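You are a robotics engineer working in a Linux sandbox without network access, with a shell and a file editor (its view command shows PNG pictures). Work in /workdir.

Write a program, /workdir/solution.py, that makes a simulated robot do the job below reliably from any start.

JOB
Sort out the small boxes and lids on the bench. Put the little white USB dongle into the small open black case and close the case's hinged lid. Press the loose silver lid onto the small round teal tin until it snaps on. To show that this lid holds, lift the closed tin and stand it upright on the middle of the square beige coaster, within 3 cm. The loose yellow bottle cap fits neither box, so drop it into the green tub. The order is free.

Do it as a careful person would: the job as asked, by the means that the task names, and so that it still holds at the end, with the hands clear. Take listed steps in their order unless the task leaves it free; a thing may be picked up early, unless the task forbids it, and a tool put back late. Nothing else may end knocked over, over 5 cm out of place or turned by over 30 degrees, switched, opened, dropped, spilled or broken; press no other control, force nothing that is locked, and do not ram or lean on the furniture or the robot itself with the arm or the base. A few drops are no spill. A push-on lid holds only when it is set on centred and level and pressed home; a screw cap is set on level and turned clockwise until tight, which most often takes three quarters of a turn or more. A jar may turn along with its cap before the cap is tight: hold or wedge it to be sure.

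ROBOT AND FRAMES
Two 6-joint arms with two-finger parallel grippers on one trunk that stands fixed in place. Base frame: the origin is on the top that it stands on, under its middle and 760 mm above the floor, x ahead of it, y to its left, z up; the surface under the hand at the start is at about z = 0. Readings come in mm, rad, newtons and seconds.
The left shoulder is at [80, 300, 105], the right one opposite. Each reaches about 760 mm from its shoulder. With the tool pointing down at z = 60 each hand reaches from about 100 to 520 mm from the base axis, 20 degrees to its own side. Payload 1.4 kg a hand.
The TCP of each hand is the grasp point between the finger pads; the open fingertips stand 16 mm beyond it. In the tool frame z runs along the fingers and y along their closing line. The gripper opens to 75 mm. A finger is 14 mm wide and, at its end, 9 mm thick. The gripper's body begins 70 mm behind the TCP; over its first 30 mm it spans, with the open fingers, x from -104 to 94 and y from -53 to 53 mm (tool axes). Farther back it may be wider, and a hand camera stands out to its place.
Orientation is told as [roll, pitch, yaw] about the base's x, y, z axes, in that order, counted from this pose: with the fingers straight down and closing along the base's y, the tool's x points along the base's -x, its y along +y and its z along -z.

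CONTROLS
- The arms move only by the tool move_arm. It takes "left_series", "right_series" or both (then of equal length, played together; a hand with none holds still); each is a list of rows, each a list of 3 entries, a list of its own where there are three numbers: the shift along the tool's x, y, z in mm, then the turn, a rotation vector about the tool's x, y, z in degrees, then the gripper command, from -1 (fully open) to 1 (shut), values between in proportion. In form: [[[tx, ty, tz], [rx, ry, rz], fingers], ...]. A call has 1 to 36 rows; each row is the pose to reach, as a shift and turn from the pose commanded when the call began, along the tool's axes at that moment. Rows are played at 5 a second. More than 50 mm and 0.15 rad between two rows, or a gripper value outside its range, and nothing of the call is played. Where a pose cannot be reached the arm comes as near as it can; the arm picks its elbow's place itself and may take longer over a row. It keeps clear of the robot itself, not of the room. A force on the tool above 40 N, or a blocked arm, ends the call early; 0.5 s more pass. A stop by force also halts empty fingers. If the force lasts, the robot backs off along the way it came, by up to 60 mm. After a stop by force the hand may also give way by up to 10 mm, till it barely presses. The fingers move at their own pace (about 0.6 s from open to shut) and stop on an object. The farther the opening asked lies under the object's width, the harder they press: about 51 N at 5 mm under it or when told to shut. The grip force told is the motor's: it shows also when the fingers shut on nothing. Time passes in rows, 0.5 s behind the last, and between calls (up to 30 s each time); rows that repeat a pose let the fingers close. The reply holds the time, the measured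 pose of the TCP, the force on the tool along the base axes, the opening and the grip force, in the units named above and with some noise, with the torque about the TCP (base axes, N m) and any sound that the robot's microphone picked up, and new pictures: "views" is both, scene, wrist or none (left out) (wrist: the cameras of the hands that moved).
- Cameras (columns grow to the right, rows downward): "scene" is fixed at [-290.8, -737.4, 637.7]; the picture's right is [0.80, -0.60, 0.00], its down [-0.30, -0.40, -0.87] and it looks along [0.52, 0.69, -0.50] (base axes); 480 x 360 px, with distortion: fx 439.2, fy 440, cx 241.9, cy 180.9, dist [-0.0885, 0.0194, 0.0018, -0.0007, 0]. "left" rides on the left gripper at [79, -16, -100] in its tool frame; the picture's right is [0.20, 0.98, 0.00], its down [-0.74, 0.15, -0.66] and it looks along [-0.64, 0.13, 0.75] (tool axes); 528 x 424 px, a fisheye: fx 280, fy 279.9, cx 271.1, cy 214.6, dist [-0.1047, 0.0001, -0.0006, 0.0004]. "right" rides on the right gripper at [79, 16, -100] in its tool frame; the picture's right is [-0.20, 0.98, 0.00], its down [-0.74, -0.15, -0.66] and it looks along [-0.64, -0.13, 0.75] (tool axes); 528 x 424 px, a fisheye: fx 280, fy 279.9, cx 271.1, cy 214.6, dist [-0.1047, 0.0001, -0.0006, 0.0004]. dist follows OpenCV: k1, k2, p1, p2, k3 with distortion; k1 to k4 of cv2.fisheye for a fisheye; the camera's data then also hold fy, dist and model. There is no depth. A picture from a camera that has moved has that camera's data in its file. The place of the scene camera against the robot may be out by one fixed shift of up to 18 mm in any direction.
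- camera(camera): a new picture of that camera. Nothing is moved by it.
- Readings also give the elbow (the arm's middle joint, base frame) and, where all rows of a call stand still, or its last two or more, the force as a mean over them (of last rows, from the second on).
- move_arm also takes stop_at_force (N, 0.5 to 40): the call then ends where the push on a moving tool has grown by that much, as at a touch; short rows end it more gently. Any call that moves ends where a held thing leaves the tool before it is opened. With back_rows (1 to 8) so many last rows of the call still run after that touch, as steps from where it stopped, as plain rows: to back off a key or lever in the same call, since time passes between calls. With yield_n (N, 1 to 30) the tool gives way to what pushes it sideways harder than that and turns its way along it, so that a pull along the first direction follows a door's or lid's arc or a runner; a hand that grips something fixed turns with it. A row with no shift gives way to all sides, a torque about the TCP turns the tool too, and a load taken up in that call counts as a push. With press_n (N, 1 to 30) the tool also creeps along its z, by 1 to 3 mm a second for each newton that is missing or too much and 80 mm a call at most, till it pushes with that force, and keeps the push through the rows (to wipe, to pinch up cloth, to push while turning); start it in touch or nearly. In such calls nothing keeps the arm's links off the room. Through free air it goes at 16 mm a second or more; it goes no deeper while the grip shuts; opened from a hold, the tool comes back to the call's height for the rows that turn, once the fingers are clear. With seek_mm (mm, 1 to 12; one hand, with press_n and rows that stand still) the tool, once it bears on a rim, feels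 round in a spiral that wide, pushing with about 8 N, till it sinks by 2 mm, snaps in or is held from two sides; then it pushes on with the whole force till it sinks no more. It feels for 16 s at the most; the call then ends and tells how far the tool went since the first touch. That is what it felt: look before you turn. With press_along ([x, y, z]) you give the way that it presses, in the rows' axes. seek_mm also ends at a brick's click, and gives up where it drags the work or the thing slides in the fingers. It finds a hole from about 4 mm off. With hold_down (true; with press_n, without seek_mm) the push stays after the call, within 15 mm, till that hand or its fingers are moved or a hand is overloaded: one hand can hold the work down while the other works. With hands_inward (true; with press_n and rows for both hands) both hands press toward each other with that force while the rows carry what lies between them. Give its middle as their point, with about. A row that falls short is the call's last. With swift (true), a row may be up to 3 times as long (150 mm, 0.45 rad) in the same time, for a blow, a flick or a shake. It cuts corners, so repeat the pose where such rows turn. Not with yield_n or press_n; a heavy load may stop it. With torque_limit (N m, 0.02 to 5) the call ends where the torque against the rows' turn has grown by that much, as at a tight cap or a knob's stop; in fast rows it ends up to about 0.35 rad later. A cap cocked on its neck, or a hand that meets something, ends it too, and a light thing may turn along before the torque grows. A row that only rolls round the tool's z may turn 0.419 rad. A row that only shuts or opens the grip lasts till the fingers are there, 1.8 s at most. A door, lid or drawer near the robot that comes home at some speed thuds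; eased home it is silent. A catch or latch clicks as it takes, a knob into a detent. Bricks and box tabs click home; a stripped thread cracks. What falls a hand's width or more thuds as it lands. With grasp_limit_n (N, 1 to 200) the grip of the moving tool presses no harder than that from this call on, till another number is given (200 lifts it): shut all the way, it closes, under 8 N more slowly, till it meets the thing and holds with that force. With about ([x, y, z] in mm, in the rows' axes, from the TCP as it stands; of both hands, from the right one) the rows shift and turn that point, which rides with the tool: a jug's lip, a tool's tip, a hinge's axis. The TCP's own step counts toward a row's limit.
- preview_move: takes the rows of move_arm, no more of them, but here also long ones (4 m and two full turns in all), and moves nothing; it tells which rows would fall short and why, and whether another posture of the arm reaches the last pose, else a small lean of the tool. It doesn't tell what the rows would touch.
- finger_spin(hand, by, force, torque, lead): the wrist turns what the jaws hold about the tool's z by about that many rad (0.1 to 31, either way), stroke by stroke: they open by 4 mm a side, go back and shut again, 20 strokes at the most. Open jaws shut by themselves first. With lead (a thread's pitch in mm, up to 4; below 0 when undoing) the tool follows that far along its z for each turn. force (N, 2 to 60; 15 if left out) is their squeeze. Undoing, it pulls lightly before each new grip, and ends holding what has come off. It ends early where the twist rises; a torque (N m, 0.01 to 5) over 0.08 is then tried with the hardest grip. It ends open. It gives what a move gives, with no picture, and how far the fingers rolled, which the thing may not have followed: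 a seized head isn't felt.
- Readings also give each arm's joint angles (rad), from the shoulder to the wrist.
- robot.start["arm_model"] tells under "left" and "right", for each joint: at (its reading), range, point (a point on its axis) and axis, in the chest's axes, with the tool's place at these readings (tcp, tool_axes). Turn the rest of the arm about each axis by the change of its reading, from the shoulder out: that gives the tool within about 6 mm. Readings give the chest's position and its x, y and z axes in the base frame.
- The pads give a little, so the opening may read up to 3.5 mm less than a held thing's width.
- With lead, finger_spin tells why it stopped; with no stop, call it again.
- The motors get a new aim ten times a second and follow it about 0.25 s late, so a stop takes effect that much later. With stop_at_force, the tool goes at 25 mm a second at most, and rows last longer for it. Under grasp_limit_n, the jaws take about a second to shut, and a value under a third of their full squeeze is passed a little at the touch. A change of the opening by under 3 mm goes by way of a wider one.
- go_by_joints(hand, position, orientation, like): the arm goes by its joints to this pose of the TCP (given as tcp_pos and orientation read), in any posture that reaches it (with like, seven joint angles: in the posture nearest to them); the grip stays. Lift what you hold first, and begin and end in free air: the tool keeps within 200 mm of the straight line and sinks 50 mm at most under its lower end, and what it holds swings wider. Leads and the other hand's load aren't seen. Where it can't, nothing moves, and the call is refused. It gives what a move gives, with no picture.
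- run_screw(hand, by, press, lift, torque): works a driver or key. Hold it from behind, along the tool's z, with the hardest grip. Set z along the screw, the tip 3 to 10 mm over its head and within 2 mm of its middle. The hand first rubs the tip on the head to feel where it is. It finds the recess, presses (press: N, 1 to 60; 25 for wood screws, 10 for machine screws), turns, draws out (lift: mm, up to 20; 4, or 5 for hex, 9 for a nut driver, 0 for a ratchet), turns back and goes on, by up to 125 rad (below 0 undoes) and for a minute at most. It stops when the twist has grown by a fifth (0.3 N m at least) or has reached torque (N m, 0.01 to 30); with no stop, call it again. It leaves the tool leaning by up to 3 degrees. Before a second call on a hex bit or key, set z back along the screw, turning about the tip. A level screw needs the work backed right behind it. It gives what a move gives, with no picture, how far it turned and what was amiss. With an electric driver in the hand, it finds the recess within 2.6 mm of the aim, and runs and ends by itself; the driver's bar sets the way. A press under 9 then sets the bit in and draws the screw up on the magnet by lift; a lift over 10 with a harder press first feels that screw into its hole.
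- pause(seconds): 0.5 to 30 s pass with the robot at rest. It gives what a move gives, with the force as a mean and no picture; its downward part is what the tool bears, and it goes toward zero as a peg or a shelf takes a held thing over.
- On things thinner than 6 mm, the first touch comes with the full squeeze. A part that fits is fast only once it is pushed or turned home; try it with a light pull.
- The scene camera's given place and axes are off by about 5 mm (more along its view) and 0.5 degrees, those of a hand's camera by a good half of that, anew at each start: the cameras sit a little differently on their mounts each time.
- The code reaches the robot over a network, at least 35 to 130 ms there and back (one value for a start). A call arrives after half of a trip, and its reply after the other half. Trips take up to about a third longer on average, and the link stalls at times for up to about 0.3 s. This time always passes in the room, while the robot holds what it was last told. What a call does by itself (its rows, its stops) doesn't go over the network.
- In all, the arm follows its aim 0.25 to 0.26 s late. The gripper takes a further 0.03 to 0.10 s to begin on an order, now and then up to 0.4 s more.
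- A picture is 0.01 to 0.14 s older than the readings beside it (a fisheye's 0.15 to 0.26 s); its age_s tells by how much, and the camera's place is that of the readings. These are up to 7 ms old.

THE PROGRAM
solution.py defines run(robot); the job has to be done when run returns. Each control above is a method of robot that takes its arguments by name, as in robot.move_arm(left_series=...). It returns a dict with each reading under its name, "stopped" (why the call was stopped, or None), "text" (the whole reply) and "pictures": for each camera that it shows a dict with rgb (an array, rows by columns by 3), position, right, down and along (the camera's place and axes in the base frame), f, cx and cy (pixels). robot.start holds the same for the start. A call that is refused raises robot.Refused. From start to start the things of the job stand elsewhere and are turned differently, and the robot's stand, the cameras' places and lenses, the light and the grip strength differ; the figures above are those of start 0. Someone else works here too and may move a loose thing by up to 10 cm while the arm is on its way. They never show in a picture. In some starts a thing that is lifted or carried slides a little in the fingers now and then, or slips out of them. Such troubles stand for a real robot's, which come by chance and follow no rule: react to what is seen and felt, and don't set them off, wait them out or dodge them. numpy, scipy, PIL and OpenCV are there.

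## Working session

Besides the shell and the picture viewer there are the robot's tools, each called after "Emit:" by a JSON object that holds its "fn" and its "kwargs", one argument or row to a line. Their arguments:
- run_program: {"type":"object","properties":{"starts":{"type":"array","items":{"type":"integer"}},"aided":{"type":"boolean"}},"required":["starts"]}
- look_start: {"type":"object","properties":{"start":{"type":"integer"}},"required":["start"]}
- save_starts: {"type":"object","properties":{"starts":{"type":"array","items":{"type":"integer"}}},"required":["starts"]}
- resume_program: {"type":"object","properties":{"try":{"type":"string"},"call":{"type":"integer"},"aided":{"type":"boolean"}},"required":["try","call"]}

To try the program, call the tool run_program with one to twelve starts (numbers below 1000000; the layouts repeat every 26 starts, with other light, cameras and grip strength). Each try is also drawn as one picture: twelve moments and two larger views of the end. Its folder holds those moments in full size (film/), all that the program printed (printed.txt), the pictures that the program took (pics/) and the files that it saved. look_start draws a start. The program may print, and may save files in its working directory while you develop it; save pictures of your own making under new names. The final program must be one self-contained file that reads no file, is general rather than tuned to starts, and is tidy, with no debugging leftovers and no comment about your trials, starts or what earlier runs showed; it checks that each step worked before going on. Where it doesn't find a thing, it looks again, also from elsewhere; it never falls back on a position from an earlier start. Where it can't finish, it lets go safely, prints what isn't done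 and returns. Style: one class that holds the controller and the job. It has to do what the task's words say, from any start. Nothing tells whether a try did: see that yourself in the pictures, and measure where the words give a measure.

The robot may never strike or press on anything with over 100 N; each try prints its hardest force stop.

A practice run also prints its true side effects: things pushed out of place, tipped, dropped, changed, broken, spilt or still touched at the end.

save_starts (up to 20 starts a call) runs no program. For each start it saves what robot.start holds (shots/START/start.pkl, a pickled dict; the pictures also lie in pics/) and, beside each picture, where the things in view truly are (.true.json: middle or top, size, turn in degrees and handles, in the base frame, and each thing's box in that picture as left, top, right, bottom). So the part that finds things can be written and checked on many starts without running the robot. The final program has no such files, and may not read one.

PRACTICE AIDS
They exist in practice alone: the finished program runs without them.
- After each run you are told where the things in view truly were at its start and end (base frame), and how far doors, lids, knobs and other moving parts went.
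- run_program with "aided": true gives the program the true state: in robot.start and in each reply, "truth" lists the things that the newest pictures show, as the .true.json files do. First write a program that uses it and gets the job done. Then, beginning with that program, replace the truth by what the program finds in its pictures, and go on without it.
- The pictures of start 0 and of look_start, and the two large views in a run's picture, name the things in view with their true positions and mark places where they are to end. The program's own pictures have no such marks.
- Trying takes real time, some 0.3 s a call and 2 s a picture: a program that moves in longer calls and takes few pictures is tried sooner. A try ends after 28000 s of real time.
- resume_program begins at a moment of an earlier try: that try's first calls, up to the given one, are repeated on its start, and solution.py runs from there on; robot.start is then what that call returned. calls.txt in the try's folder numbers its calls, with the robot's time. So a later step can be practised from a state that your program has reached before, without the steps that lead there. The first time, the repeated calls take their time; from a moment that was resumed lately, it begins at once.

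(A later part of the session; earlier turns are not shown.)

Emit:
{"fn": "run_program", "kwargs": {
  "starts": [1058,1059,1060,1061,1062,1063,1064,1065,1066,1067],
  "aided": false
}}

```text
start 1058: the program ran to its end; ended at 383 s after 141 calls; force stops 0; side effects: none; picture: runs/042_start1058/film.png
truly, at the start (base frame, mm): usb dongle middle [262.0, 167.0, 4.0], turned 68.0 degrees; charging case middle [304.0, 321.0, 15.0], turned -109.0 degrees; charging case lid middle [341.0, 308.0, 58.0], turned to 100.0 degrees (shut 0.0, open 100.0); string cleaner tin middle [107.0, -91.0, 39.0], turned 123.0 degrees; stone coaster middle [362.0, 67.0, 6.0], turned -66.0 degrees; lid middle [250.0, -210.0, 7.0], turned 0.0 degrees; dead cell tub middle [287.0, -382.0, 35.0], turned 165.0 degrees; tin lid middle [350.0, -130.0, 6.0], turned 0.0 degrees; headphones middle [270.0, 530.0, 37.0], turned 80.0 degrees; pen pot middle [380.0, 690.0, 49.0], turned 0.0 degrees
truly, at the end (base frame, mm): charging case middle [304.0, 321.0, 15.0], turned -109.0 degrees; charging case lid middle [304.0, 321.0, 36.0], turned to -0.0 degrees (shut 0.0, open 100.0); string cleaner tin middle [361.0, 65.0, 50.0], turned 172.0 degrees; stone coaster middle [362.0, 67.0, 6.0], turned -66.0 degrees; lid middle [287.0, -384.0, 11.0], turned -44.0 degrees; dead cell tub middle [287.0, -382.0, 35.0], turned 165.0 degrees; headphones middle [270.0, 530.0, 37.0], turned 80.0 degrees; tin lid middle [361.0, 65.0, 87.0], turned 30.0 degrees; pen pot middle [380.0, 690.0, 49.0], turned 0.0 degrees; marker pen middle [50.0, 630.0, 9.0], turned 70.0 degrees
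truly, parts that move: charging case lid turns from 0 (shut) to 100 (open) degrees: 100 at the start, -0 to 100 on the way, -0 at the end

start 1059: the program ran to its end; ended at 380 s after 139 calls; force stops 0; side effects: none; picture: runs/042_start1059/film.png
truly, at the start (base frame, mm): usb dongle middle [243.0, 48.0, 4.0], turned 139.0 degrees; charging case middle [270.0, 207.0, 15.0], turned 135.0 degrees; charging case lid middle [242.0, 179.0, 58.0], turned to 100.0 degrees (shut 0.0, open 100.0); string cleaner tin middle [175.0, -170.0, 39.0], turned -63.0 degrees; stone coaster middle [376.0, -41.0, 6.0], turned -117.0 degrees; lid middle [250.0, -310.0, 7.0], turned 0.0 degrees; dead cell tub middle [375.0, -353.0, 35.0], turned 144.0 degrees; tin lid middle [350.0, -230.0, 6.0], turned 0.0 degrees; headphones middle [270.0, 430.0, 37.0], turned 80.0 degrees; pen pot middle [380.0, 590.0, 49.0], turned 0.0 degrees; marker pen middle [50.0, 530.0, 9.0], turned 70.0 degrees
truly, at the end (base frame, mm): charging case middle [270.0, 207.0, 15.0], turned 135.0 degrees; charging case lid middle [270.0, 207.0, 36.0], turned to -0.0 degrees (shut 0.0, open 100.0); string cleaner tin middle [375.0, -39.0, 50.0], turned 73.0 degrees; stone coaster middle [376.0, -41.0, 6.0], turned -118.0 degrees; lid middle [373.0, -356.0, 11.0], turned -150.0 degrees; dead cell tub middle [375.0, -353.0, 35.0], turned 144.0 degrees; headphones middle [270.0, 430.0, 37.0], turned 80.0 degrees; pen pot middle [380.0, 590.0, 49.0], turned 0.0 degrees; marker pen middle [50.0, 530.0, 9.0], turned 70.0 degrees; tin lid middle [375.0, -39.0, 87.0], turned 60.0 degrees; tumbler middle [150.0, 750.0, 46.0], turned 0.0 degrees
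truly, parts that move: charging case lid turns from 0 (shut) to 100 (open) degrees: 100 at the start, -0 to 100 on the way, -0 at the end

start 1060: the program ran to its end; ended at 523 s after 183 calls; force stops 0; side effects: none; picture: runs/042_start1060/film.png
truly, at the start (base frame, mm): usb dongle middle [284.0, 113.0, 4.0], turned -4.0 degrees; charging case middle [280.0, 180.0, 15.0], turned -47.0 degrees; charging case lid middle [309.0, 207.0, 58.0], turned to 100.0 degrees (shut 0.0, open 100.0); string cleaner tin middle [209.0, -163.0, 39.0], turned 26.0 degrees; stone coaster middle [347.0, 3.0, 6.0], turned 81.0 degrees; lid middle [250.0, -310.0, 7.0], turned 0.0 degrees; dead cell tub middle [398.0, -347.0, 35.0], turned -11.0 degrees; tin lid middle [350.0, -230.0, 6.0], turned 0.0 degrees; headphones middle [270.0, 430.0, 37.0], turned 80.0 degrees; pen pot middle [380.0, 590.0, 49.0], turned 0.0 degrees; marker pen middle [50.0, 530.0, 9.0], turned 70.0 degrees
truly, at the end (base frame, mm): charging case middle [280.0, 176.0, 15.0], turned -47.0 degrees; charging case lid middle [280.0, 176.0, 36.0], turned to -0.0 degrees (shut 0.0, open 100.0); string cleaner tin middle [344.0, 3.0, 50.0], turned 148.0 degrees; stone coaster middle [347.0, 3.0, 6.0], turned 81.0 degrees; lid middle [395.0, -352.0, 11.0], turned 163.0 degrees; dead cell tub middle [398.0, -347.0, 35.0], turned -11.0 degrees; headphones middle [270.0, 430.0, 37.0], turned 80.0 degrees; pen pot middle [380.0, 590.0, 49.0], turned 0.0 degrees; marker pen middle [50.0, 530.0, 9.0], turned 70.0 degrees; tin lid middle [344.0, 3.0, 87.0], turned 76.0 degrees; tumbler middle [150.0, 750.0, 46.0], turned 0.0 degrees
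truly, parts that move: charging case lid turns from 0 (shut) to 100 (open) degrees: 100 at the start, -0 to 100 on the way, -0 at the end
Setback: the cap slipped out of the fingers

start 1061: the program ran to its end; ended at 391 s after 141 calls; force stops 0; side effects: none; picture: runs/042_start1061/film.png
truly, at the start (base frame, mm): usb dongle middle [318.0, 181.0, 4.0], turned -136.0 degrees; charging case middle [238.0, 150.0, 15.0], turned -66.0 degrees; charging case lid middle [274.0, 166.0, 58.0], turned to 100.0 degrees (shut 0.0, open 100.0); string cleaner tin middle [171.0, 37.0, 39.0], turned 84.0 degrees; stone coaster middle [401.0, -36.0, 6.0], turned 161.0 degrees; lid middle [250.0, -260.0, 7.0], turned 0.0 degrees; dead cell tub middle [266.0, -410.0, 35.0], turned -94.0 degrees; tin lid middle [350.0, -180.0, 6.0], turned 0.0 degrees; headphones middle [270.0, 480.0, 37.0], turned 80.0 degrees; pen pot middle [380.0, 640.0, 49.0], turned 0.0 degrees
truly, at the end (base frame, mm): charging case middle [238.0, 150.0, 15.0], turned -67.0 degrees; charging case lid middle [238.0, 150.0, 36.0], turned to -0.0 degrees (shut 0.0, open 100.0); string cleaner tin middle [399.0, -38.0, 50.0], turned -100.0 degrees; stone coaster middle [401.0, -36.0, 6.0], turned 161.0 degrees; lid middle [265.0, -414.0, 11.0], turned -15.0 degrees; dead cell tub middle [266.0, -410.0, 35.0], turned -94.0 degrees; headphones middle [270.0, 480.0, 37.0], turned 80.0 degrees; pen pot middle [380.0, 640.0, 49.0], turned 0.0 degrees; marker pen middle [50.0, 580.0, 9.0], turned 70.0 degrees; tin lid middle [399.0, -38.0, 87.0], turned -136.0 degrees
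truly, parts that move: charging case lid turns from 0 (shut) to 100 (open) degrees: 100 at the start, -0 to 100 on the way, -0 at the end

start 1062: the program ran to its end; ended at 369 s after 141 calls; force stops 0; side effects: none; picture: runs/042_start1062/film.png
truly, at the start (base frame, mm): usb dongle middle [224.0, 92.0, 4.0], turned 98.0 degrees; charging case middle [368.0, 150.0, 15.0], turned 167.0 degrees; charging case lid middle [359.0, 111.0, 58.0], turned to 100.0 degrees (shut 0.0, open 100.0); string cleaner tin middle [202.0, -157.0, 39.0], turned -81.0 degrees; stone coaster middle [296.0, -3.0, 6.0], turned -81.0 degrees; lid middle [250.0, -310.0, 7.0], turned 0.0 degrees; dead cell tub middle [247.0, -412.0, 35.0], turned 111.0 degrees; tin lid middle [350.0, -230.0, 6.0], turned 0.0 degrees; headphones middle [270.0, 430.0, 37.0], turned 80.0 degrees; pen pot middle [380.0, 590.0, 49.0], turned 0.0 degrees
truly, at the end (base frame, mm): charging case middle [368.0, 150.0, 15.0], turned 167.0 degrees; charging case lid middle [368.0, 150.0, 36.0], turned to -0.0 degrees (shut 0.0, open 100.0); string cleaner tin middle [295.0, -4.0, 50.0], turned -153.0 degrees; stone coaster middle [296.0, -3.0, 6.0], turned -81.0 degrees; lid middle [244.0, -415.0, 11.0], turned -75.0 degrees; dead cell tub middle [247.0, -412.0, 35.0], turned 111.0 degrees; headphones middle [270.0, 430.0, 37.0], turned 80.0 degrees; pen pot middle [380.0, 590.0, 49.0], turned 0.0 degrees; tin lid middle [295.0, -4.0, 87.0], turned -135.0 degrees; tumbler middle [150.0, 750.0, 46.0], turned 0.0 degrees
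truly, parts that move: charging case lid turns from 0 (shut) to 100 (open) degrees: 100 at the start, -0 to 100 on the way, -0 at the end

start 1063: the program ran to its end; ended at 372 s after 140 calls; force stops 0; side effects: none; picture: runs/042_start1063/film.png
truly, at the start (base frame, mm): usb dongle middle [180.0, 42.0, 4.0], turned 35.0 degrees; charging case middle [415.0, 247.0, 15.0], turned 49.0 degrees; charging case lid middle [385.0, 273.0, 58.0], turned to 100.0 degrees (shut 0.0, open 100.0); string cleaner tin middle [237.0, -194.0, 39.0], turned 106.0 degrees; stone coaster middle [292.0, -52.0, 6.0], turned -6.0 degrees; lid middle [250.0, -260.0, 7.0], turned 0.0 degrees; dead cell tub middle [345.0, -371.0, 35.0], turned -54.0 degrees; tin lid middle [350.0, -180.0, 6.0], turned 0.0 degrees; headphones middle [270.0, 480.0, 37.0], turned 80.0 degrees; pen pot middle [380.0, 640.0, 49.0], turned 0.0 degrees
truly, at the end (base frame, mm): charging case middle [415.0, 247.0, 15.0], turned 48.0 degrees; charging case lid middle [415.0, 247.0, 36.0], turned to -0.0 degrees (shut 0.0, open 100.0); string cleaner tin middle [292.0, -54.0, 50.0], turned 117.0 degrees; stone coaster middle [292.0, -52.0, 6.0], turned -5.0 degrees; lid middle [347.0, -373.0, 11.0], turned 60.0 degrees; dead cell tub middle [345.0, -371.0, 35.0], turned -54.0 degrees; headphones middle [270.0, 480.0, 37.0], turned 80.0 degrees; pen pot middle [380.0, 640.0, 49.0], turned 0.0 degrees
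truly, parts that move: charging case lid turns from 0 (shut) to 100 (open) degrees: 100 at the start, -0 to 100 on the way, -0 at the end

start 1064: the program ran to its end; ended at 483 s after 183 calls; force stops 0; side effects: none; picture: runs/042_start1064/film.png
truly, at the start (base frame, mm): usb dongle middle [236.0, 116.0, 4.0], turned 156.0 degrees; charging case middle [189.0, 192.0, 15.0], turned 152.0 degrees; charging case lid middle [171.0, 157.0, 58.0], turned to 100.0 degrees (shut 0.0, open 100.0); string cleaner tin middle [256.0, -186.0, 39.0], turned -74.0 degrees; stone coaster middle [294.0, 6.0, 6.0], turned -157.0 degrees; lid middle [250.0, -260.0, 7.0], turned 0.0 degrees; dead cell tub middle [302.0, -391.0, 35.0], turned -116.0 degrees; tin lid middle [350.0, -180.0, 6.0], turned 0.0 degrees; headphones middle [270.0, 480.0, 37.0], turned 80.0 degrees; pen pot middle [380.0, 640.0, 49.0], turned 0.0 degrees
truly, at the end (base frame, mm): charging case middle [189.0, 192.0, 15.0], turned 152.0 degrees; charging case lid middle [189.0, 192.0, 36.0], turned to -0.0 degrees (shut 0.0, open 100.0); string cleaner tin middle [293.0, 5.0, 50.0], turned -137.0 degrees; stone coaster middle [294.0, 6.0, 6.0], turned -157.0 degrees; lid middle [296.0, -393.0, 11.0], turned -21.0 degrees; dead cell tub middle [302.0, -391.0, 35.0], turned -116.0 degrees; headphones middle [270.0, 480.0, 37.0], turned 80.0 degrees; pen pot middle [380.0, 640.0, 49.0], turned 0.0 degrees; marker pen middle [50.0, 580.0, 9.0], turned 70.0 degrees; tin lid middle [293.0, 5.0, 87.0], turned -30.0 degrees
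truly, parts that move: charging case lid turns from 0 (shut) to 100 (open) degrees: 100 at the start, -0 to 100 on the way, -0 at the end
Setback: the lid slipped out of the fingers

start 1065: the program ran to its end; ended at 387 s after 141 calls; force stops 0; side effects: none; picture: runs/042_start1065/film.png
truly, at the start (base frame, mm): usb dongle middle [337.0, 226.0, 4.0], turned 157.0 degrees; charging case middle [404.0, 359.0, 15.0], turned -70.0 degrees; charging case lid middle [441.0, 372.0, 58.0], turned to 100.0 degrees (shut 0.0, open 100.0); string cleaner tin middle [164.0, 97.0, 39.0], turned 154.0 degrees; stone coaster middle [390.0, 78.0, 6.0], turned 27.0 degrees; lid middle [250.0, -110.0, 7.0], turned 0.0 degrees; dead cell tub middle [275.0, -255.0, 35.0], turned -116.0 degrees; tin lid middle [350.0, -30.0, 6.0], turned 0.0 degrees; headphones middle [270.0, 630.0, 37.0], turned 80.0 degrees
truly, at the end (base frame, mm): charging case middle [406.0, 359.0, 15.0], turned -70.0 degrees; charging case lid middle [406.0, 359.0, 36.0], turned to -0.0 degrees (shut 0.0, open 100.0); string cleaner tin middle [389.0, 79.0, 50.0], turned 83.0 degrees; stone coaster middle [390.0, 78.0, 6.0], turned 27.0 degrees; lid middle [266.0, -258.0, 11.0], turned 60.0 degrees; dead cell tub middle [275.0, -255.0, 35.0], turned -116.0 degrees; headphones middle [270.0, 630.0, 37.0], turned 80.0 degrees; tin lid middle [389.0, 79.0, 87.0], turned -150.0 degrees; marker pen middle [50.0, 730.0, 9.0], turned 70.0 degrees
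truly, parts that move: charging case lid turns from 0 (shut) to 100 (open) degrees: 100 at the start, -0 to 100 on the way, -0 at the end

start 1066: the program ran to its end; ended at 539 s after 194 calls; force stops 0; side effects: none; picture: runs/042_start1066/film.png
truly, at the start (base frame, mm): usb dongle middle [292.0, 107.0, 4.0], turned -172.0 degrees; charging case middle [422.0, 204.0, 15.0], turned 34.0 degrees; charging case lid middle [400.0, 237.0, 58.0], turned to 100.0 degrees (shut 0.0, open 100.0); string cleaner tin middle [101.0, -110.0, 39.0], turned -66.0 degrees; stone coaster middle [285.0, -80.0, 6.0], turned -74.0 degrees; lid middle [250.0, -260.0, 7.0], turned 0.0 degrees; dead cell tub middle [321.0, -380.0, 35.0], turned 151.0 degrees; tin lid middle [350.0, -180.0, 6.0], turned 0.0 degrees; headphones middle [270.0, 480.0, 37.0], turned 80.0 degrees; pen pot middle [380.0, 640.0, 49.0], turned 0.0 degrees
truly, at the end (base frame, mm): charging case middle [422.0, 204.0, 15.0], turned 34.0 degrees; charging case lid middle [422.0, 204.0, 36.0], turned to -0.0 degrees (shut 0.0, open 100.0); string cleaner tin middle [213.0, -142.0, 50.0], turned -33.0 degrees; stone coaster middle [215.0, -141.0, 6.0], turned -76.0 degrees; lid middle [324.0, -380.0, 11.0], turned 30.0 degrees; dead cell tub middle [321.0, -380.0, 35.0], turned 151.0 degrees; headphones middle [270.0, 480.0, 37.0], turned 80.0 degrees; tin lid middle [213.0, -142.0, 87.0], turned -30.0 degrees; pen pot middle [380.0, 640.0, 49.0], turned 0.0 degrees; marker pen middle [50.0, 580.0, 9.0], turned 70.0 degrees
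truly, parts that move: charging case lid turns from 0 (shut) to 100 (open) degrees: 100 at the start, -0 to 100 on the way, -0 at the end
Setback: the coaster is not where it was

start 1067: the program ran to its end; ended at 496 s after 178 calls; force stops 0; side effects: none; picture: runs/042_start1067/film.png
truly, at the start (base frame, mm): usb dongle middle [226.0, 19.0, 4.0], turned 0.0 degrees; charging case middle [357.0, 141.0, 15.0], turned 26.0 degrees; charging case lid middle [340.0, 176.0, 58.0], turned to 100.0 degrees (shut 0.0, open 100.0); string cleaner tin middle [171.0, -145.0, 39.0], turned 157.0 degrees; stone coaster middle [359.0, -4.0, 6.0], turned 126.0 degrees; lid middle [250.0, -310.0, 7.0], turned 0.0 degrees; dead cell tub middle [314.0, -422.0, 35.0], turned -63.0 degrees; tin lid middle [350.0, -230.0, 6.0], turned 0.0 degrees; headphones middle [270.0, 430.0, 37.0], turned 80.0 degrees; pen pot middle [380.0, 590.0, 49.0], turned 0.0 degrees; marker pen middle [50.0, 530.0, 9.0], turned 70.0 degrees
truly, at the end (base frame, mm): charging case middle [357.0, 141.0, 15.0], turned 26.0 degrees; charging case lid middle [357.0, 141.0, 36.0], turned to -0.0 degrees (shut 0.0, open 100.0); string cleaner tin middle [358.0, -3.0, 50.0], turned -99.0 degrees; stone coaster middle [359.0, -4.0, 6.0], turned 126.0 degrees; lid middle [226.0, -430.0, 11.0], turned -91.0 degrees; dead cell tub middle [224.0, -428.0, 35.0], turned -63.0 degrees; headphones middle [270.0, 430.0, 37.0], turned 80.0 degrees; pen pot middle [380.0, 590.0, 49.0], turned 0.0 degrees; marker pen middle [50.0, 530.0, 9.0], turned 70.0 degrees; tumbler middle [150.0, 750.0, 46.0], turned 0.0 degrees
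truly, parts that move: charging case lid turns from 0 (shut) to 100 (open) degrees: 100 at the start, -0 to 100 on the way, -0 at the end
Setback: the tub is not where it was
```

```bash
cd /workdir && cat proof.py; for s in 1058 1059 1060 1061 1062 1063 1064 1065 1066 1067; do echo $s $(ls runs/042_start$s/pics/*.png | wc -l) "$(cat runs/042_start$s/printed.txt | tr '\n' '|')"; done; ls runs/042_start1060; head -c 1500 runs/042_start1060/calls.txt; grep -il "snap" runs/042_*/calls.txt
```

```text
"""python proof.py RUN [start:i,j,k ...] : dongle in the case, shut case and final tin picture of each try"""
import sys,glob,cv2,numpy as np
rows=[];special=dict(a.split(':') for a in sys.argv[2:])
for d in sorted(glob.glob('runs/%s*'%sys.argv[1])):
    P=sorted(p for p in glob.glob(d+'/pics/*.png') if 'scene' not in p);s=d.split('start')[1]
    ims=[]
    for k in eval(special.get(s,'-10,-8,-1')):
        im=cv2.imread(P[k]);im=(255*(im/255.)**.65).astype(np.uint8)[:260,110:430];im=cv2.resize(im,(232,188),interpolation=cv2.INTER_AREA);ims.append(im)
    cv2.putText(ims[0],s,(4,16),0,.6,(0,255,255),2);rows+=[np.hstack(ims[i:i+3]) for i in range(0,len(ims),3)]
if len(rows)%2: rows.append(rows[0]*0)
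cv2.imwrite('v/a.png',np.vstack([np.hstack(rows[i:i+2]) for i in range(0,len(rows),2)]))
1058 38 
1059 39 
1060 56 Setback: the cap slipped out of the fingers|
1061 38 
1062 38 
1063 38 
1064 55 Setback: the lid slipped out of the fingers|
1065 38 
1066 57 Setback: the coaster is not where it was|
1067 55 Setback: the tub is not where it was|
calls.txt
film
film.png
pics
printed.txt
solution.py
1 3.7 s move_arm
2 4.7 s move_arm
3 7.9 s move_arm
4 8.9 s move_arm
5 11.8 s move_arm
6 15.0 s move_arm
7 15.9 s move_arm
8 18.5 s move_arm
9 19.5 s move_arm
10 22.1 s move_arm
11 23.0 s move_arm
12 24.8 s move_arm
13 25.7 s move_arm
14 29.0 s move_arm
15 30.0 s move_arm
16 36.1 s move_arm
17 37.0 s move_arm
18 42.2 s move_arm
19 43.2 s move_arm
20 48.1 s move_arm
21 49.1 s move_arm
22 51.3 s move_arm
23 52.8 s move_arm
24 53.8 s move_arm
25 56.3 s move_arm
26 57.3 s move_arm
27 60.1 s move_arm
28 61.1 s move_arm
29 63.1 s move_arm
30 64.1 s move_arm
31 67.5 s move_arm
32 68.5 s move_arm
33 75.0 s move_arm
34 75.9 s move_arm
35 81.9 s move_arm
36 82.8 s move_arm
37 87.6 s move_arm
38 88.6 s move_arm
39 90.5 s move_arm
40 125.5 s move_arm
41 127.5 s move_arm
42 128.4 s move_arm
43 135.4 s move_arm
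44 137.2 s move_arm
45 138.2 s move_arm
46 142.1 s move_arm
47 143.9 s move_arm
48 145.9 s move_arm
49 147.9 s move_arm
50 150.5 s move_arm
51 155.3 s move_arm
52 157.4 s move_arm
53 159.3 s move_arm
54 160.3 s move_arm
55 162.8 s move_arm
56 163.8 s move_arm
57 166.3 s move_arm
58 167.3 s move_arm
59 169.0 s move_arm
60 170.0 s move_arm
61 173.4 s move_arm
62 174.3 s move_arm
63 180.3 s move_arm
64 181.2 s move_arm
65 186.4 s move_arm
66 187.3 s move_arm
67 192.1 s move_arm
68 193.1 s move_arm
69 195.2 s move_arm
70 197.1 s move_arm
71 198.1 s move_arm
72 200.6 s move_arm
73 201.6 s move_arm
74 204.1 s move_arm
75 205.1 s move_arm
76 206.8 s move_arm
77 207.8 s move_arm
78 212.8 s m
```

```bash
cd /workdir && python proof.py 042
```

```text
(no output)
```

View /workdir/v/a.png

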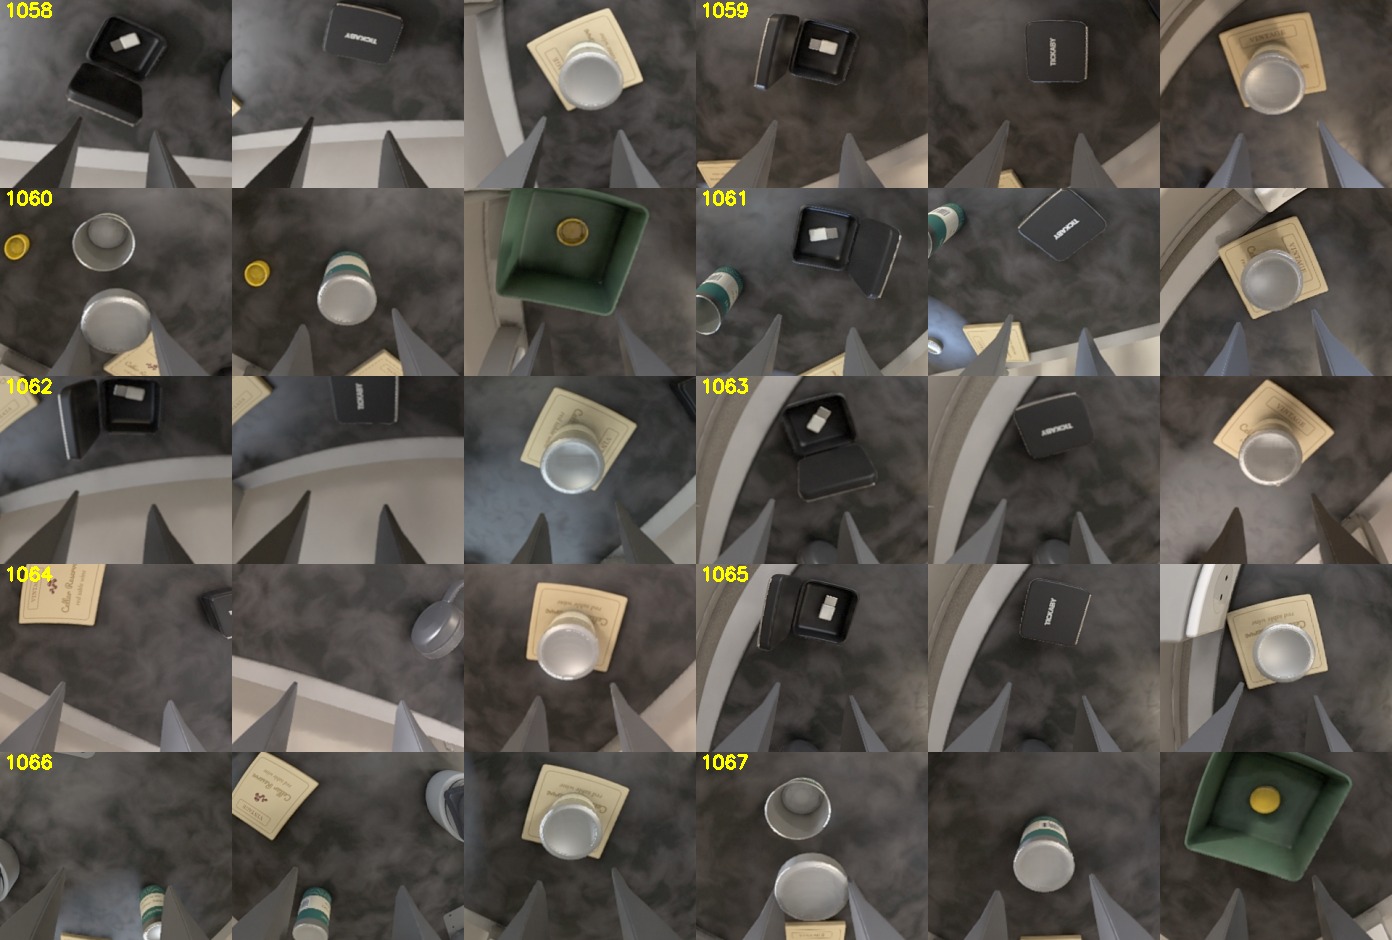

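```bash
cd /workdir && python proof.py 042_start106[0467] 1060:-14,-12,-5 1067:-14,-12,-5 1064:-27,-25,-1 1066:-29,-27,-1 && cp v/a.png v/b.png
```

```text
(no output)
```

View /workdir/v/b.png

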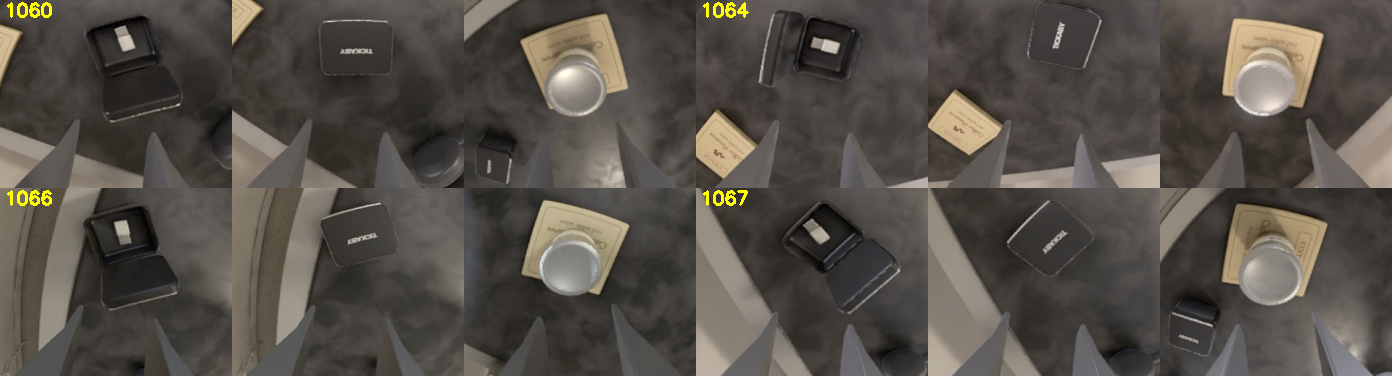

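```bash
cd /workdir && cp solution.py final_v5.py && rm -rf src_v5 && cp -r src src_v5 && md5sum solution.py runs/042_start1060/solution.py
```

```text
2b44b4824c305b7ea9ec9c61583aa028  solution.py
2b44b4824c305b7ea9ec9c61583aa028  runs/042_start1060/solution.py
```

Emit:
{"fn": "run_program", "kwargs": {
  "starts": [1068,1069,1070,1071,1072,1073,1074,1075],
  "aided": false
}}

```text
start 1068: the program ran to its end; ended at 534 s after 197 calls; force stops 0; side effects: none; picture: runs/043_start1068/film.png
truly, at the start (base frame, mm): usb dongle middle [215.0, 114.0, 4.0], turned -116.0 degrees; charging case middle [261.0, 215.0, 15.0], turned -102.0 degrees; charging case lid middle [300.0, 207.0, 58.0], turned to 100.0 degrees (shut 0.0, open 100.0); string cleaner tin middle [136.0, -74.0, 39.0], turned -92.0 degrees; stone coaster middle [238.0, -81.0, 6.0], turned -16.0 degrees; lid middle [250.0, -310.0, 7.0], turned 0.0 degrees; dead cell tub middle [324.0, -425.0, 35.0], turned -150.0 degrees; tin lid middle [350.0, -230.0, 6.0], turned 0.0 degrees; headphones middle [270.0, 430.0, 37.0], turned 80.0 degrees; pen pot middle [380.0, 590.0, 49.0], turned 0.0 degrees; marker pen middle [50.0, 530.0, 9.0], turned 70.0 degrees
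truly, at the end (base frame, mm): charging case middle [261.0, 215.0, 15.0], turned -102.0 degrees; charging case lid middle [261.0, 215.0, 36.0], turned to -0.0 degrees (shut 0.0, open 100.0); string cleaner tin middle [238.0, -81.0, 50.0], turned -107.0 degrees; stone coaster middle [238.0, -81.0, 6.0], turned -16.0 degrees; lid middle [327.0, -442.0, 11.0], turned -102.0 degrees; dead cell tub middle [324.0, -425.0, 35.0], turned -150.0 degrees; headphones middle [270.0, 430.0, 37.0], turned 80.0 degrees; pen pot middle [380.0, 590.0, 49.0], turned 0.0 degrees; tin lid middle [238.0, -81.0, 87.0], turned -35.0 degrees; marker pen middle [50.0, 530.0, 9.0], turned 70.0 degrees
truly, parts that move: charging case lid turns from 0 (shut) to 100 (open) degrees: 100 at the start, -0 to 100 on the way, -0 at the end
Setback: the dongle slipped out of the fingers

start 1069: the program ran to its end; ended at 380 s after 141 calls; force stops 0; side effects: none; picture: runs/043_start1069/film.png
truly, at the start (base frame, mm): usb dongle middle [117.0, 91.0, 4.0], turned -27.0 degrees; charging case middle [284.0, 328.0, 15.0], turned -119.0 degrees; charging case lid middle [318.0, 309.0, 58.0], turned to 100.0 degrees (shut 0.0, open 100.0); string cleaner tin middle [118.0, -103.0, 39.0], turned 141.0 degrees; stone coaster middle [246.0, 71.0, 6.0], turned 174.0 degrees; lid middle [250.0, -210.0, 7.0], turned 0.0 degrees; dead cell tub middle [319.0, -305.0, 35.0], turned -12.0 degrees; tin lid middle [350.0, -130.0, 6.0], turned 0.0 degrees; headphones middle [270.0, 530.0, 37.0], turned 80.0 degrees; pen pot middle [380.0, 690.0, 49.0], turned 0.0 degrees
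truly, at the end (base frame, mm): charging case middle [284.0, 328.0, 15.0], turned -119.0 degrees; charging case lid middle [284.0, 328.0, 36.0], turned to -0.0 degrees (shut 0.0, open 100.0); string cleaner tin middle [246.0, 71.0, 50.0], turned -115.0 degrees; stone coaster middle [246.0, 71.0, 6.0], turned 174.0 degrees; lid middle [320.0, -308.0, 11.0], turned -120.0 degrees; dead cell tub middle [319.0, -305.0, 35.0], turned -12.0 degrees; headphones middle [270.0, 530.0, 37.0], turned 80.0 degrees; tin lid middle [246.0, 71.0, 87.0], turned 90.0 degrees; pen pot middle [380.0, 690.0, 49.0], turned 0.0 degrees; marker pen middle [50.0, 630.0, 9.0], turned 70.0 degrees
truly, parts that move: charging case lid turns from 0 (shut) to 100 (open) degrees: 100 at the start, -0 to 100 on the way, -0 at the end

start 1070: the program ran to its end; ended at 361 s after 143 calls; force stops 0; side effects: none; picture: runs/043_start1070/film.png
truly, at the start (base frame, mm): usb dongle middle [186.0, 25.0, 4.0], turned -149.0 degrees; charging case middle [317.0, 216.0, 15.0], turned 179.0 degrees; charging case lid middle [317.0, 177.0, 58.0], turned to 100.0 degrees (shut 0.0, open 100.0); string cleaner tin middle [212.0, -178.0, 39.0], turned 117.0 degrees; stone coaster middle [287.0, 1.0, 6.0], turned -154.0 degrees; lid middle [250.0, -310.0, 7.0], turned 0.0 degrees; dead cell tub middle [276.0, -491.0, 35.0], turned -122.0 degrees; tin lid middle [350.0, -230.0, 6.0], turned 0.0 degrees; headphones middle [270.0, 430.0, 37.0], turned 80.0 degrees; pen pot middle [380.0, 590.0, 49.0], turned 0.0 degrees; marker pen middle [50.0, 530.0, 9.0], turned 70.0 degrees
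truly, at the end (base frame, mm): charging case middle [317.0, 216.0, 15.0], turned 179.0 degrees; charging case lid middle [317.0, 216.0, 36.0], turned to -0.0 degrees (shut 0.0, open 100.0); string cleaner tin middle [286.0, 1.0, 50.0], turned 58.0 degrees; stone coaster middle [287.0, 1.0, 6.0], turned -154.0 degrees; lid middle [270.0, -494.0, 11.0], turned -24.0 degrees; dead cell tub middle [276.0, -491.0, 35.0], turned -122.0 degrees; headphones middle [270.0, 430.0, 37.0], turned 80.0 degrees; pen pot middle [380.0, 590.0, 49.0], turned 0.0 degrees; marker pen middle [50.0, 530.0, 9.0], turned 70.0 degrees; tin lid middle [286.0, 1.0, 87.0], turned -120.0 degrees; tumbler middle [150.0, 750.0, 46.0], turned 0.0 degrees
truly, parts that move: charging case lid turns from 0 (shut) to 100 (open) degrees: 100 at the start, -0 to 100 on the way, -0 at the end

start 1071: the program ran to its end; ended at 402 s after 138 calls; force stops 0; side effects: none; picture: runs/043_start1071/film.png
truly, at the start (base frame, mm): usb dongle middle [131.0, 91.0, 4.0], turned 122.0 degrees; charging case middle [355.0, 189.0, 15.0], turned 56.0 degrees; charging case lid middle [322.0, 211.0, 58.0], turned to 100.0 degrees (shut 0.0, open 100.0); string cleaner tin middle [256.0, 72.0, 39.0], turned 75.0 degrees; stone coaster middle [382.0, 14.0, 6.0], turned 34.0 degrees; lid middle [250.0, -210.0, 7.0], turned 0.0 degrees; dead cell tub middle [383.0, -246.0, 35.0], turned 178.0 degrees; tin lid middle [350.0, -130.0, 6.0], turned 0.0 degrees; headphones middle [270.0, 530.0, 37.0], turned 80.0 degrees; pen pot middle [380.0, 690.0, 49.0], turned 0.0 degrees
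truly, at the end (base frame, mm): charging case middle [355.0, 189.0, 15.0], turned 56.0 degrees; charging case lid middle [355.0, 189.0, 36.0], turned to -0.0 degrees (shut 0.0, open 100.0); string cleaner tin middle [381.0, 16.0, 50.0], turned -24.0 degrees; stone coaster middle [382.0, 14.0, 6.0], turned 34.0 degrees; lid middle [384.0, -251.0, 11.0], turned 40.0 degrees; dead cell tub middle [383.0, -246.0, 35.0], turned 178.0 degrees; headphones middle [270.0, 530.0, 37.0], turned 80.0 degrees; tin lid middle [381.0, 16.0, 87.0], turned -42.0 degrees; marker pen middle [50.0, 630.0, 9.0], turned 70.0 degrees
truly, parts that move: charging case lid turns from 0 (shut) to 100 (open) degrees: 100 at the start, -0 to 100 on the way, -0 at the end

start 1072: the program ran to its end; ended at 514 s after 184 calls; force stops 0; side effects: none; picture: runs/043_start1072/film.png
truly, at the start (base frame, mm): usb dongle middle [158.0, 127.0, 4.0], turned -134.0 degrees; charging case middle [237.0, 219.0, 15.0], turned -102.0 degrees; charging case lid middle [276.0, 211.0, 58.0], turned to 100.0 degrees (shut 0.0, open 100.0); string cleaner tin middle [143.0, -90.0, 39.0], turned -3.0 degrees; stone coaster middle [344.0, 72.0, 6.0], turned -10.0 degrees; lid middle [250.0, -210.0, 7.0], turned 0.0 degrees; dead cell tub middle [355.0, -261.0, 35.0], turned -61.0 degrees; tin lid middle [350.0, -130.0, 6.0], turned 0.0 degrees; headphones middle [270.0, 530.0, 37.0], turned 80.0 degrees; pen pot middle [380.0, 690.0, 49.0], turned 0.0 degrees
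truly, at the end (base frame, mm): charging case middle [237.0, 219.0, 15.0], turned -102.0 degrees; charging case lid middle [237.0, 219.0, 36.0], turned to -0.0 degrees (shut 0.0, open 100.0); string cleaner tin middle [343.0, 71.0, 50.0], turned -15.0 degrees; stone coaster middle [344.0, 72.0, 6.0], turned -10.0 degrees; lid middle [357.0, -263.0, 11.0], turned 180.0 degrees; dead cell tub middle [355.0, -261.0, 35.0], turned -61.0 degrees; headphones middle [270.0, 530.0, 37.0], turned 80.0 degrees; tin lid middle [343.0, 71.0, 87.0], turned -15.0 degrees; pen pot middle [380.0, 690.0, 49.0], turned 0.0 degrees
truly, parts that move: charging case lid turns from 0 (shut) to 100 (open) degrees: 100 at the start, -0 to 100 on the way, -0 at the end
Setback: the dongle slipped out of the fingers

start 1073: the program ran to its end; ended at 387 s after 141 calls; force stops 0; side effects: none; picture: runs/043_start1073/film.png
truly, at the start (base frame, mm): usb dongle middle [217.0, 69.0, 4.0], turned 158.0 degrees; charging case middle [394.0, 141.0, 15.0], turned 179.0 degrees; charging case lid middle [393.0, 102.0, 58.0], turned to 100.0 degrees (shut 0.0, open 100.0); string cleaner tin middle [185.0, -106.0, 39.0], turned -132.0 degrees; stone coaster middle [383.0, -82.0, 6.0], turned 136.0 degrees; lid middle [250.0, -310.0, 7.0], turned 0.0 degrees; dead cell tub middle [238.0, -428.0, 35.0], turned 133.0 degrees; tin lid middle [350.0, -230.0, 6.0], turned 0.0 degrees; headphones middle [270.0, 430.0, 37.0], turned 80.0 degrees; pen pot middle [380.0, 590.0, 49.0], turned 0.0 degrees; marker pen middle [50.0, 530.0, 9.0], turned 70.0 degrees
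truly, at the end (base frame, mm): charging case middle [394.0, 141.0, 15.0], turned 179.0 degrees; charging case lid middle [394.0, 141.0, 36.0], turned to -0.0 degrees (shut 0.0, open 100.0); string cleaner tin middle [381.0, -82.0, 50.0], turned -50.0 degrees; stone coaster middle [383.0, -82.0, 6.0], turned 136.0 degrees; lid middle [237.0, -429.0, 11.0], turned -90.0 degrees; dead cell tub middle [238.0, -428.0, 35.0], turned 133.0 degrees; headphones middle [270.0, 430.0, 37.0], turned 80.0 degrees; tin lid middle [381.0, -82.0, 87.0], turned 46.0 degrees
truly, parts that move: charging case lid turns from 0 (shut) to 100 (open) degrees: 100 at the start, -0 to 100 on the way, -0 at the end

start 1074: the program ran to its end; ended at 400 s after 142 calls; force stops 0; side effects: none; picture: runs/043_start1074/film.png
truly, at the start (base frame, mm): usb dongle middle [172.0, 227.0, 4.0], turned 21.0 degrees; charging case middle [386.0, 268.0, 15.0], turned -139.0 degrees; charging case lid middle [412.0, 238.0, 58.0], turned to 100.0 degrees (shut 0.0, open 100.0); string cleaner tin middle [142.0, 13.0, 39.0], turned -127.0 degrees; stone coaster middle [281.0, 147.0, 6.0], turned 79.0 degrees; lid middle [250.0, -110.0, 7.0], turned 0.0 degrees; dead cell tub middle [321.0, -301.0, 35.0], turned 151.0 degrees; tin lid middle [350.0, -30.0, 6.0], turned 0.0 degrees; headphones middle [270.0, 630.0, 37.0], turned 80.0 degrees
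truly, at the end (base frame, mm): charging case middle [386.0, 268.0, 15.0], turned -139.0 degrees; charging case lid middle [386.0, 268.0, 36.0], turned to -0.0 degrees (shut 0.0, open 100.0); string cleaner tin middle [280.0, 148.0, 50.0], turned -88.0 degrees; stone coaster middle [281.0, 147.0, 6.0], turned 79.0 degrees; lid middle [318.0, -302.0, 11.0], turned 15.0 degrees; dead cell tub middle [321.0, -301.0, 35.0], turned 151.0 degrees; tin lid middle [280.0, 148.0, 87.0], turned 18.0 degrees; headphones middle [270.0, 630.0, 37.0], turned 80.0 degrees; marker pen middle [50.0, 730.0, 9.0], turned 70.0 degrees; pen pot middle [380.0, 790.0, 49.0], turned 0.0 degrees
truly, parts that move: charging case lid turns from 0 (shut) to 100 (open) degrees: 100 at the start, -0 to 100 on the way, -0 at the end

start 1075: the program ran to its end; ended at 542 s after 194 calls; force stops 0; side effects: none; picture: runs/043_start1075/film.png
truly, at the start (base frame, mm): usb dongle middle [235.0, 54.0, 4.0], turned -112.0 degrees; charging case middle [367.0, 300.0, 15.0], turned -157.0 degrees; charging case lid middle [382.0, 264.0, 58.0], turned to 100.0 degrees (shut 0.0, open 100.0); string cleaner tin middle [233.0, -123.0, 39.0], turned -151.0 degrees; stone coaster middle [389.0, -6.0, 6.0], turned -90.0 degrees; lid middle [250.0, -210.0, 7.0], turned 0.0 degrees; dead cell tub middle [318.0, -324.0, 35.0], turned 26.0 degrees; tin lid middle [350.0, -130.0, 6.0], turned 0.0 degrees; headphones middle [270.0, 530.0, 37.0], turned 80.0 degrees; pen pot middle [380.0, 690.0, 49.0], turned 0.0 degrees
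truly, at the end (base frame, mm): charging case middle [367.0, 300.0, 15.0], turned -157.0 degrees; charging case lid middle [367.0, 300.0, 36.0], turned to -0.0 degrees (shut 0.0, open 100.0); string cleaner tin middle [389.0, -7.0, 50.0], turned -18.0 degrees; stone coaster middle [389.0, -6.0, 6.0], turned -90.0 degrees; lid middle [315.0, -324.0, 11.0], turned 0.0 degrees; dead cell tub middle [318.0, -324.0, 35.0], turned 26.0 degrees; headphones middle [270.0, 530.0, 37.0], turned 80.0 degrees; pen pot middle [380.0, 690.0, 49.0], turned 0.0 degrees
truly, parts that move: charging case lid turns from 0 (shut) to 100 (open) degrees: 100 at the start, -0 to 100 on the way, -0 at the end
Setback: no hand gets at the coaster
```

```bash
cd /workdir && ls runs/043_start1075/pics | grep png | tr '\n' ' '; python - <<'E'
import glob,cv2,numpy as np
P=sorted(p for p in glob.glob('runs/043_start1075/pics/*.png') if 'scene' not in p)
idx=list(range(29,38))+list(range(len(P)-6,len(P)))
ims=[]
for k in idx:
    im=cv2.imread(P[k]);im=(255*(im/255.)**.65).astype(np.uint8);im=cv2.resize(im,(290,233),interpolation=cv2.INTER_AREA)
    cv2.putText(im,P[k].split('/')[-1][:-4],(4,16),0,.6,(0,255,255),2);ims.append(im)
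cv2.imwrite('v/a.png',np.vstack([np.hstack(ims[i:i+5]) for i in range(0,15,5)]))
E
```

```text
000_left.png 000_right.png 000_scene.png 002_right.png 005_left.png 009_right.png 011_right.png 014_right.png 016_right.png 019_right.png 022_right.png 025_right.png 028_right.png 031_left.png 034_left.png 037_left.png 039_left.png 042_left.png 045_left.png 048_left.png 051_left.png 056_right.png 060_right.png 068_right.png 080_right.png 085_left.png 089_left.png 096_left.png 107_left.png 110_left.png 120_left.png 125_right.png 133_right.png 135_right.png 153_right.png 159_right.png 162_right.png 174_right.png 176_right.png 178_right.png 180_right.png 183_right.png 185_right.png 187_right.png 189_right.png 193_left.png 195_left.png 197_left.png 199_left.png 201_left.png 203_left.png 206_left.png 208_left.png 213_right.png 219_right.png 221_right.png 229_right.png 
```

View /workdir/v/a.png

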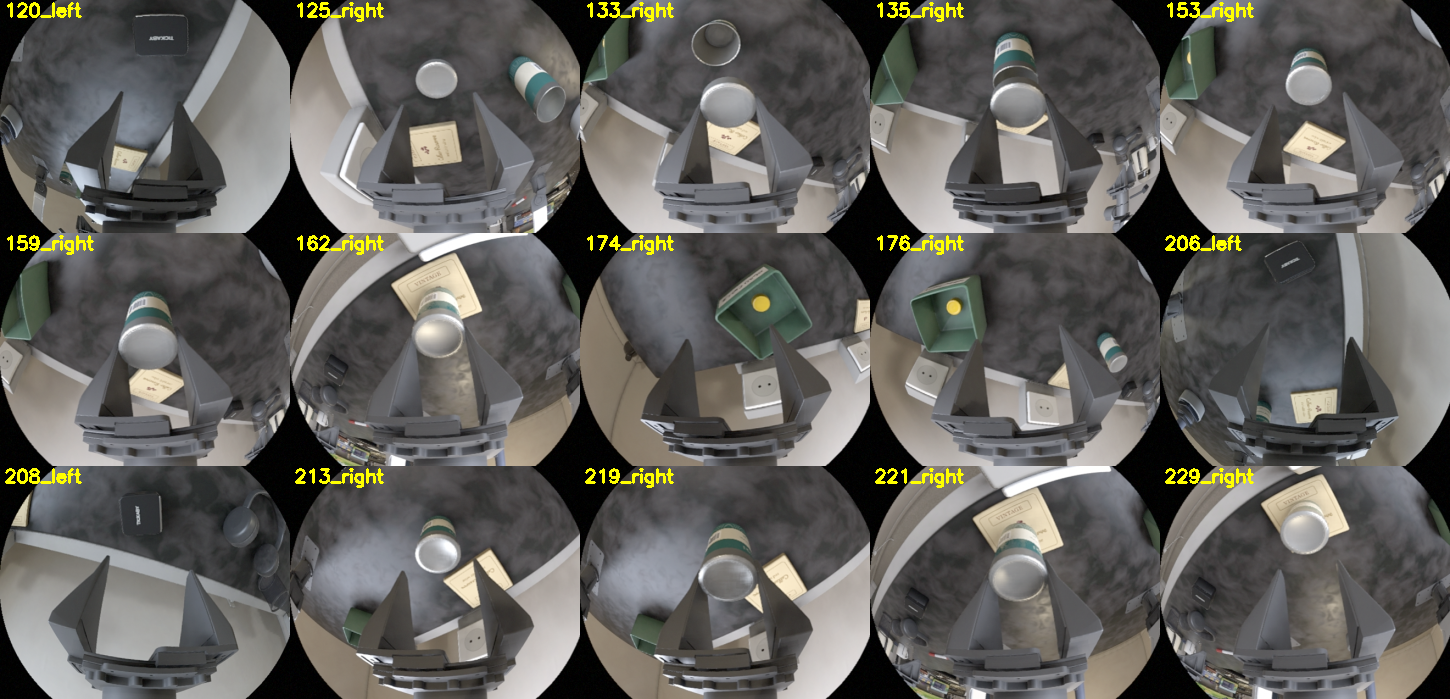

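View /workdir/runs/043_start1075/film.png

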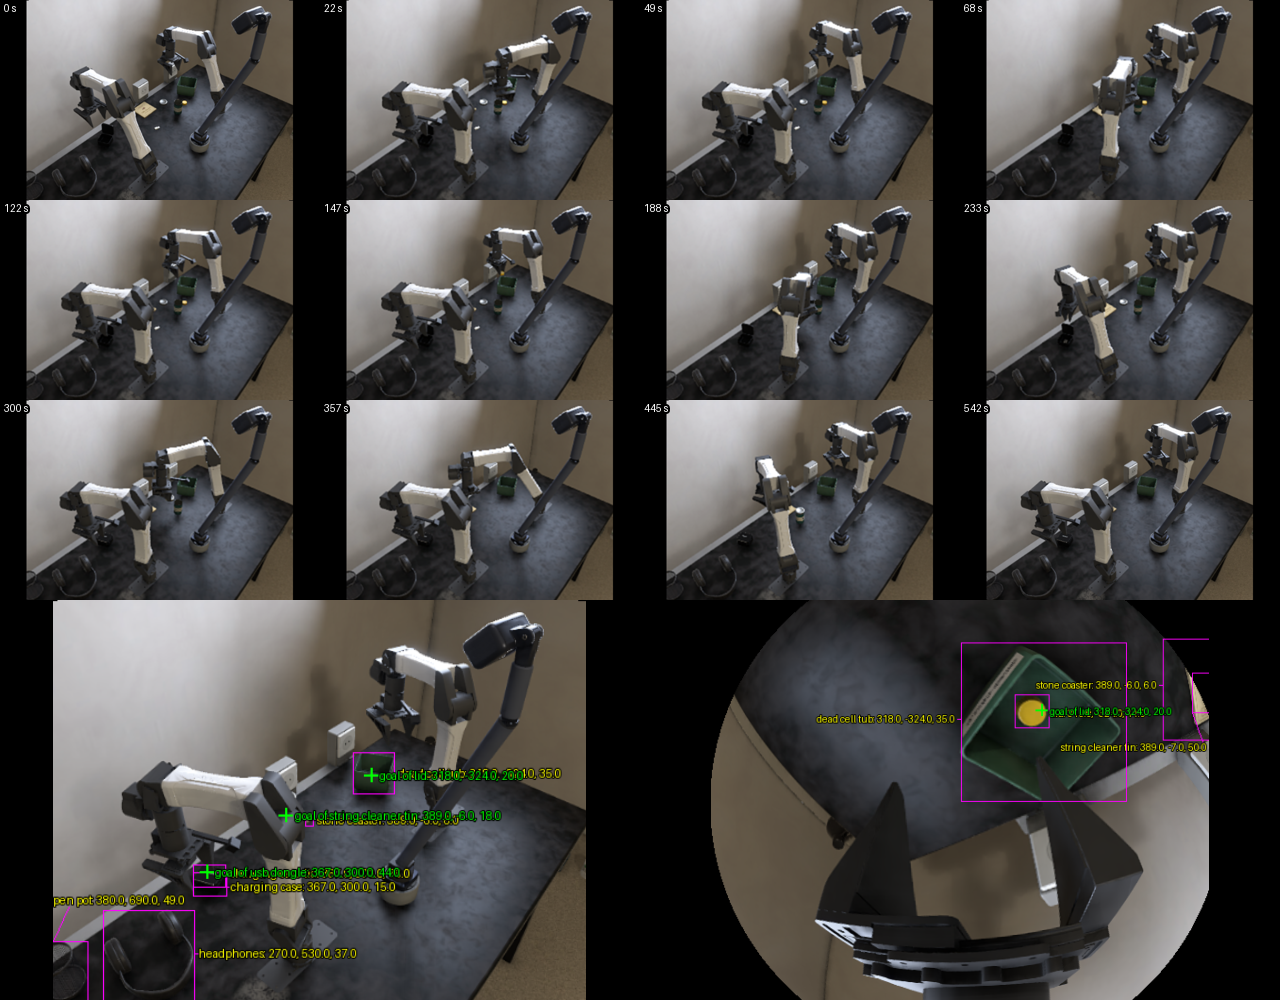

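```bash
cd /workdir && for s in 1068 1069 1070 1071 1072 1073 1074 1075; do echo $s $(ls runs/043_start$s/pics/*.png | wc -l) "$(cat runs/043_start$s/printed.txt | tr '\n' '|')"; done; python proof.py 043 1068:-3,-1,-7 1072:-3,-1,-7 1075:-30,-28,-1
```

```text
1068 57 Setback: the dongle slipped out of the fingers|
1069 38 
1070 38 
1071 39 
1072 56 Setback: the dongle slipped out of the fingers|
1073 38 
1074 38 
1075 57 Setback: no hand gets at the coaster|
```

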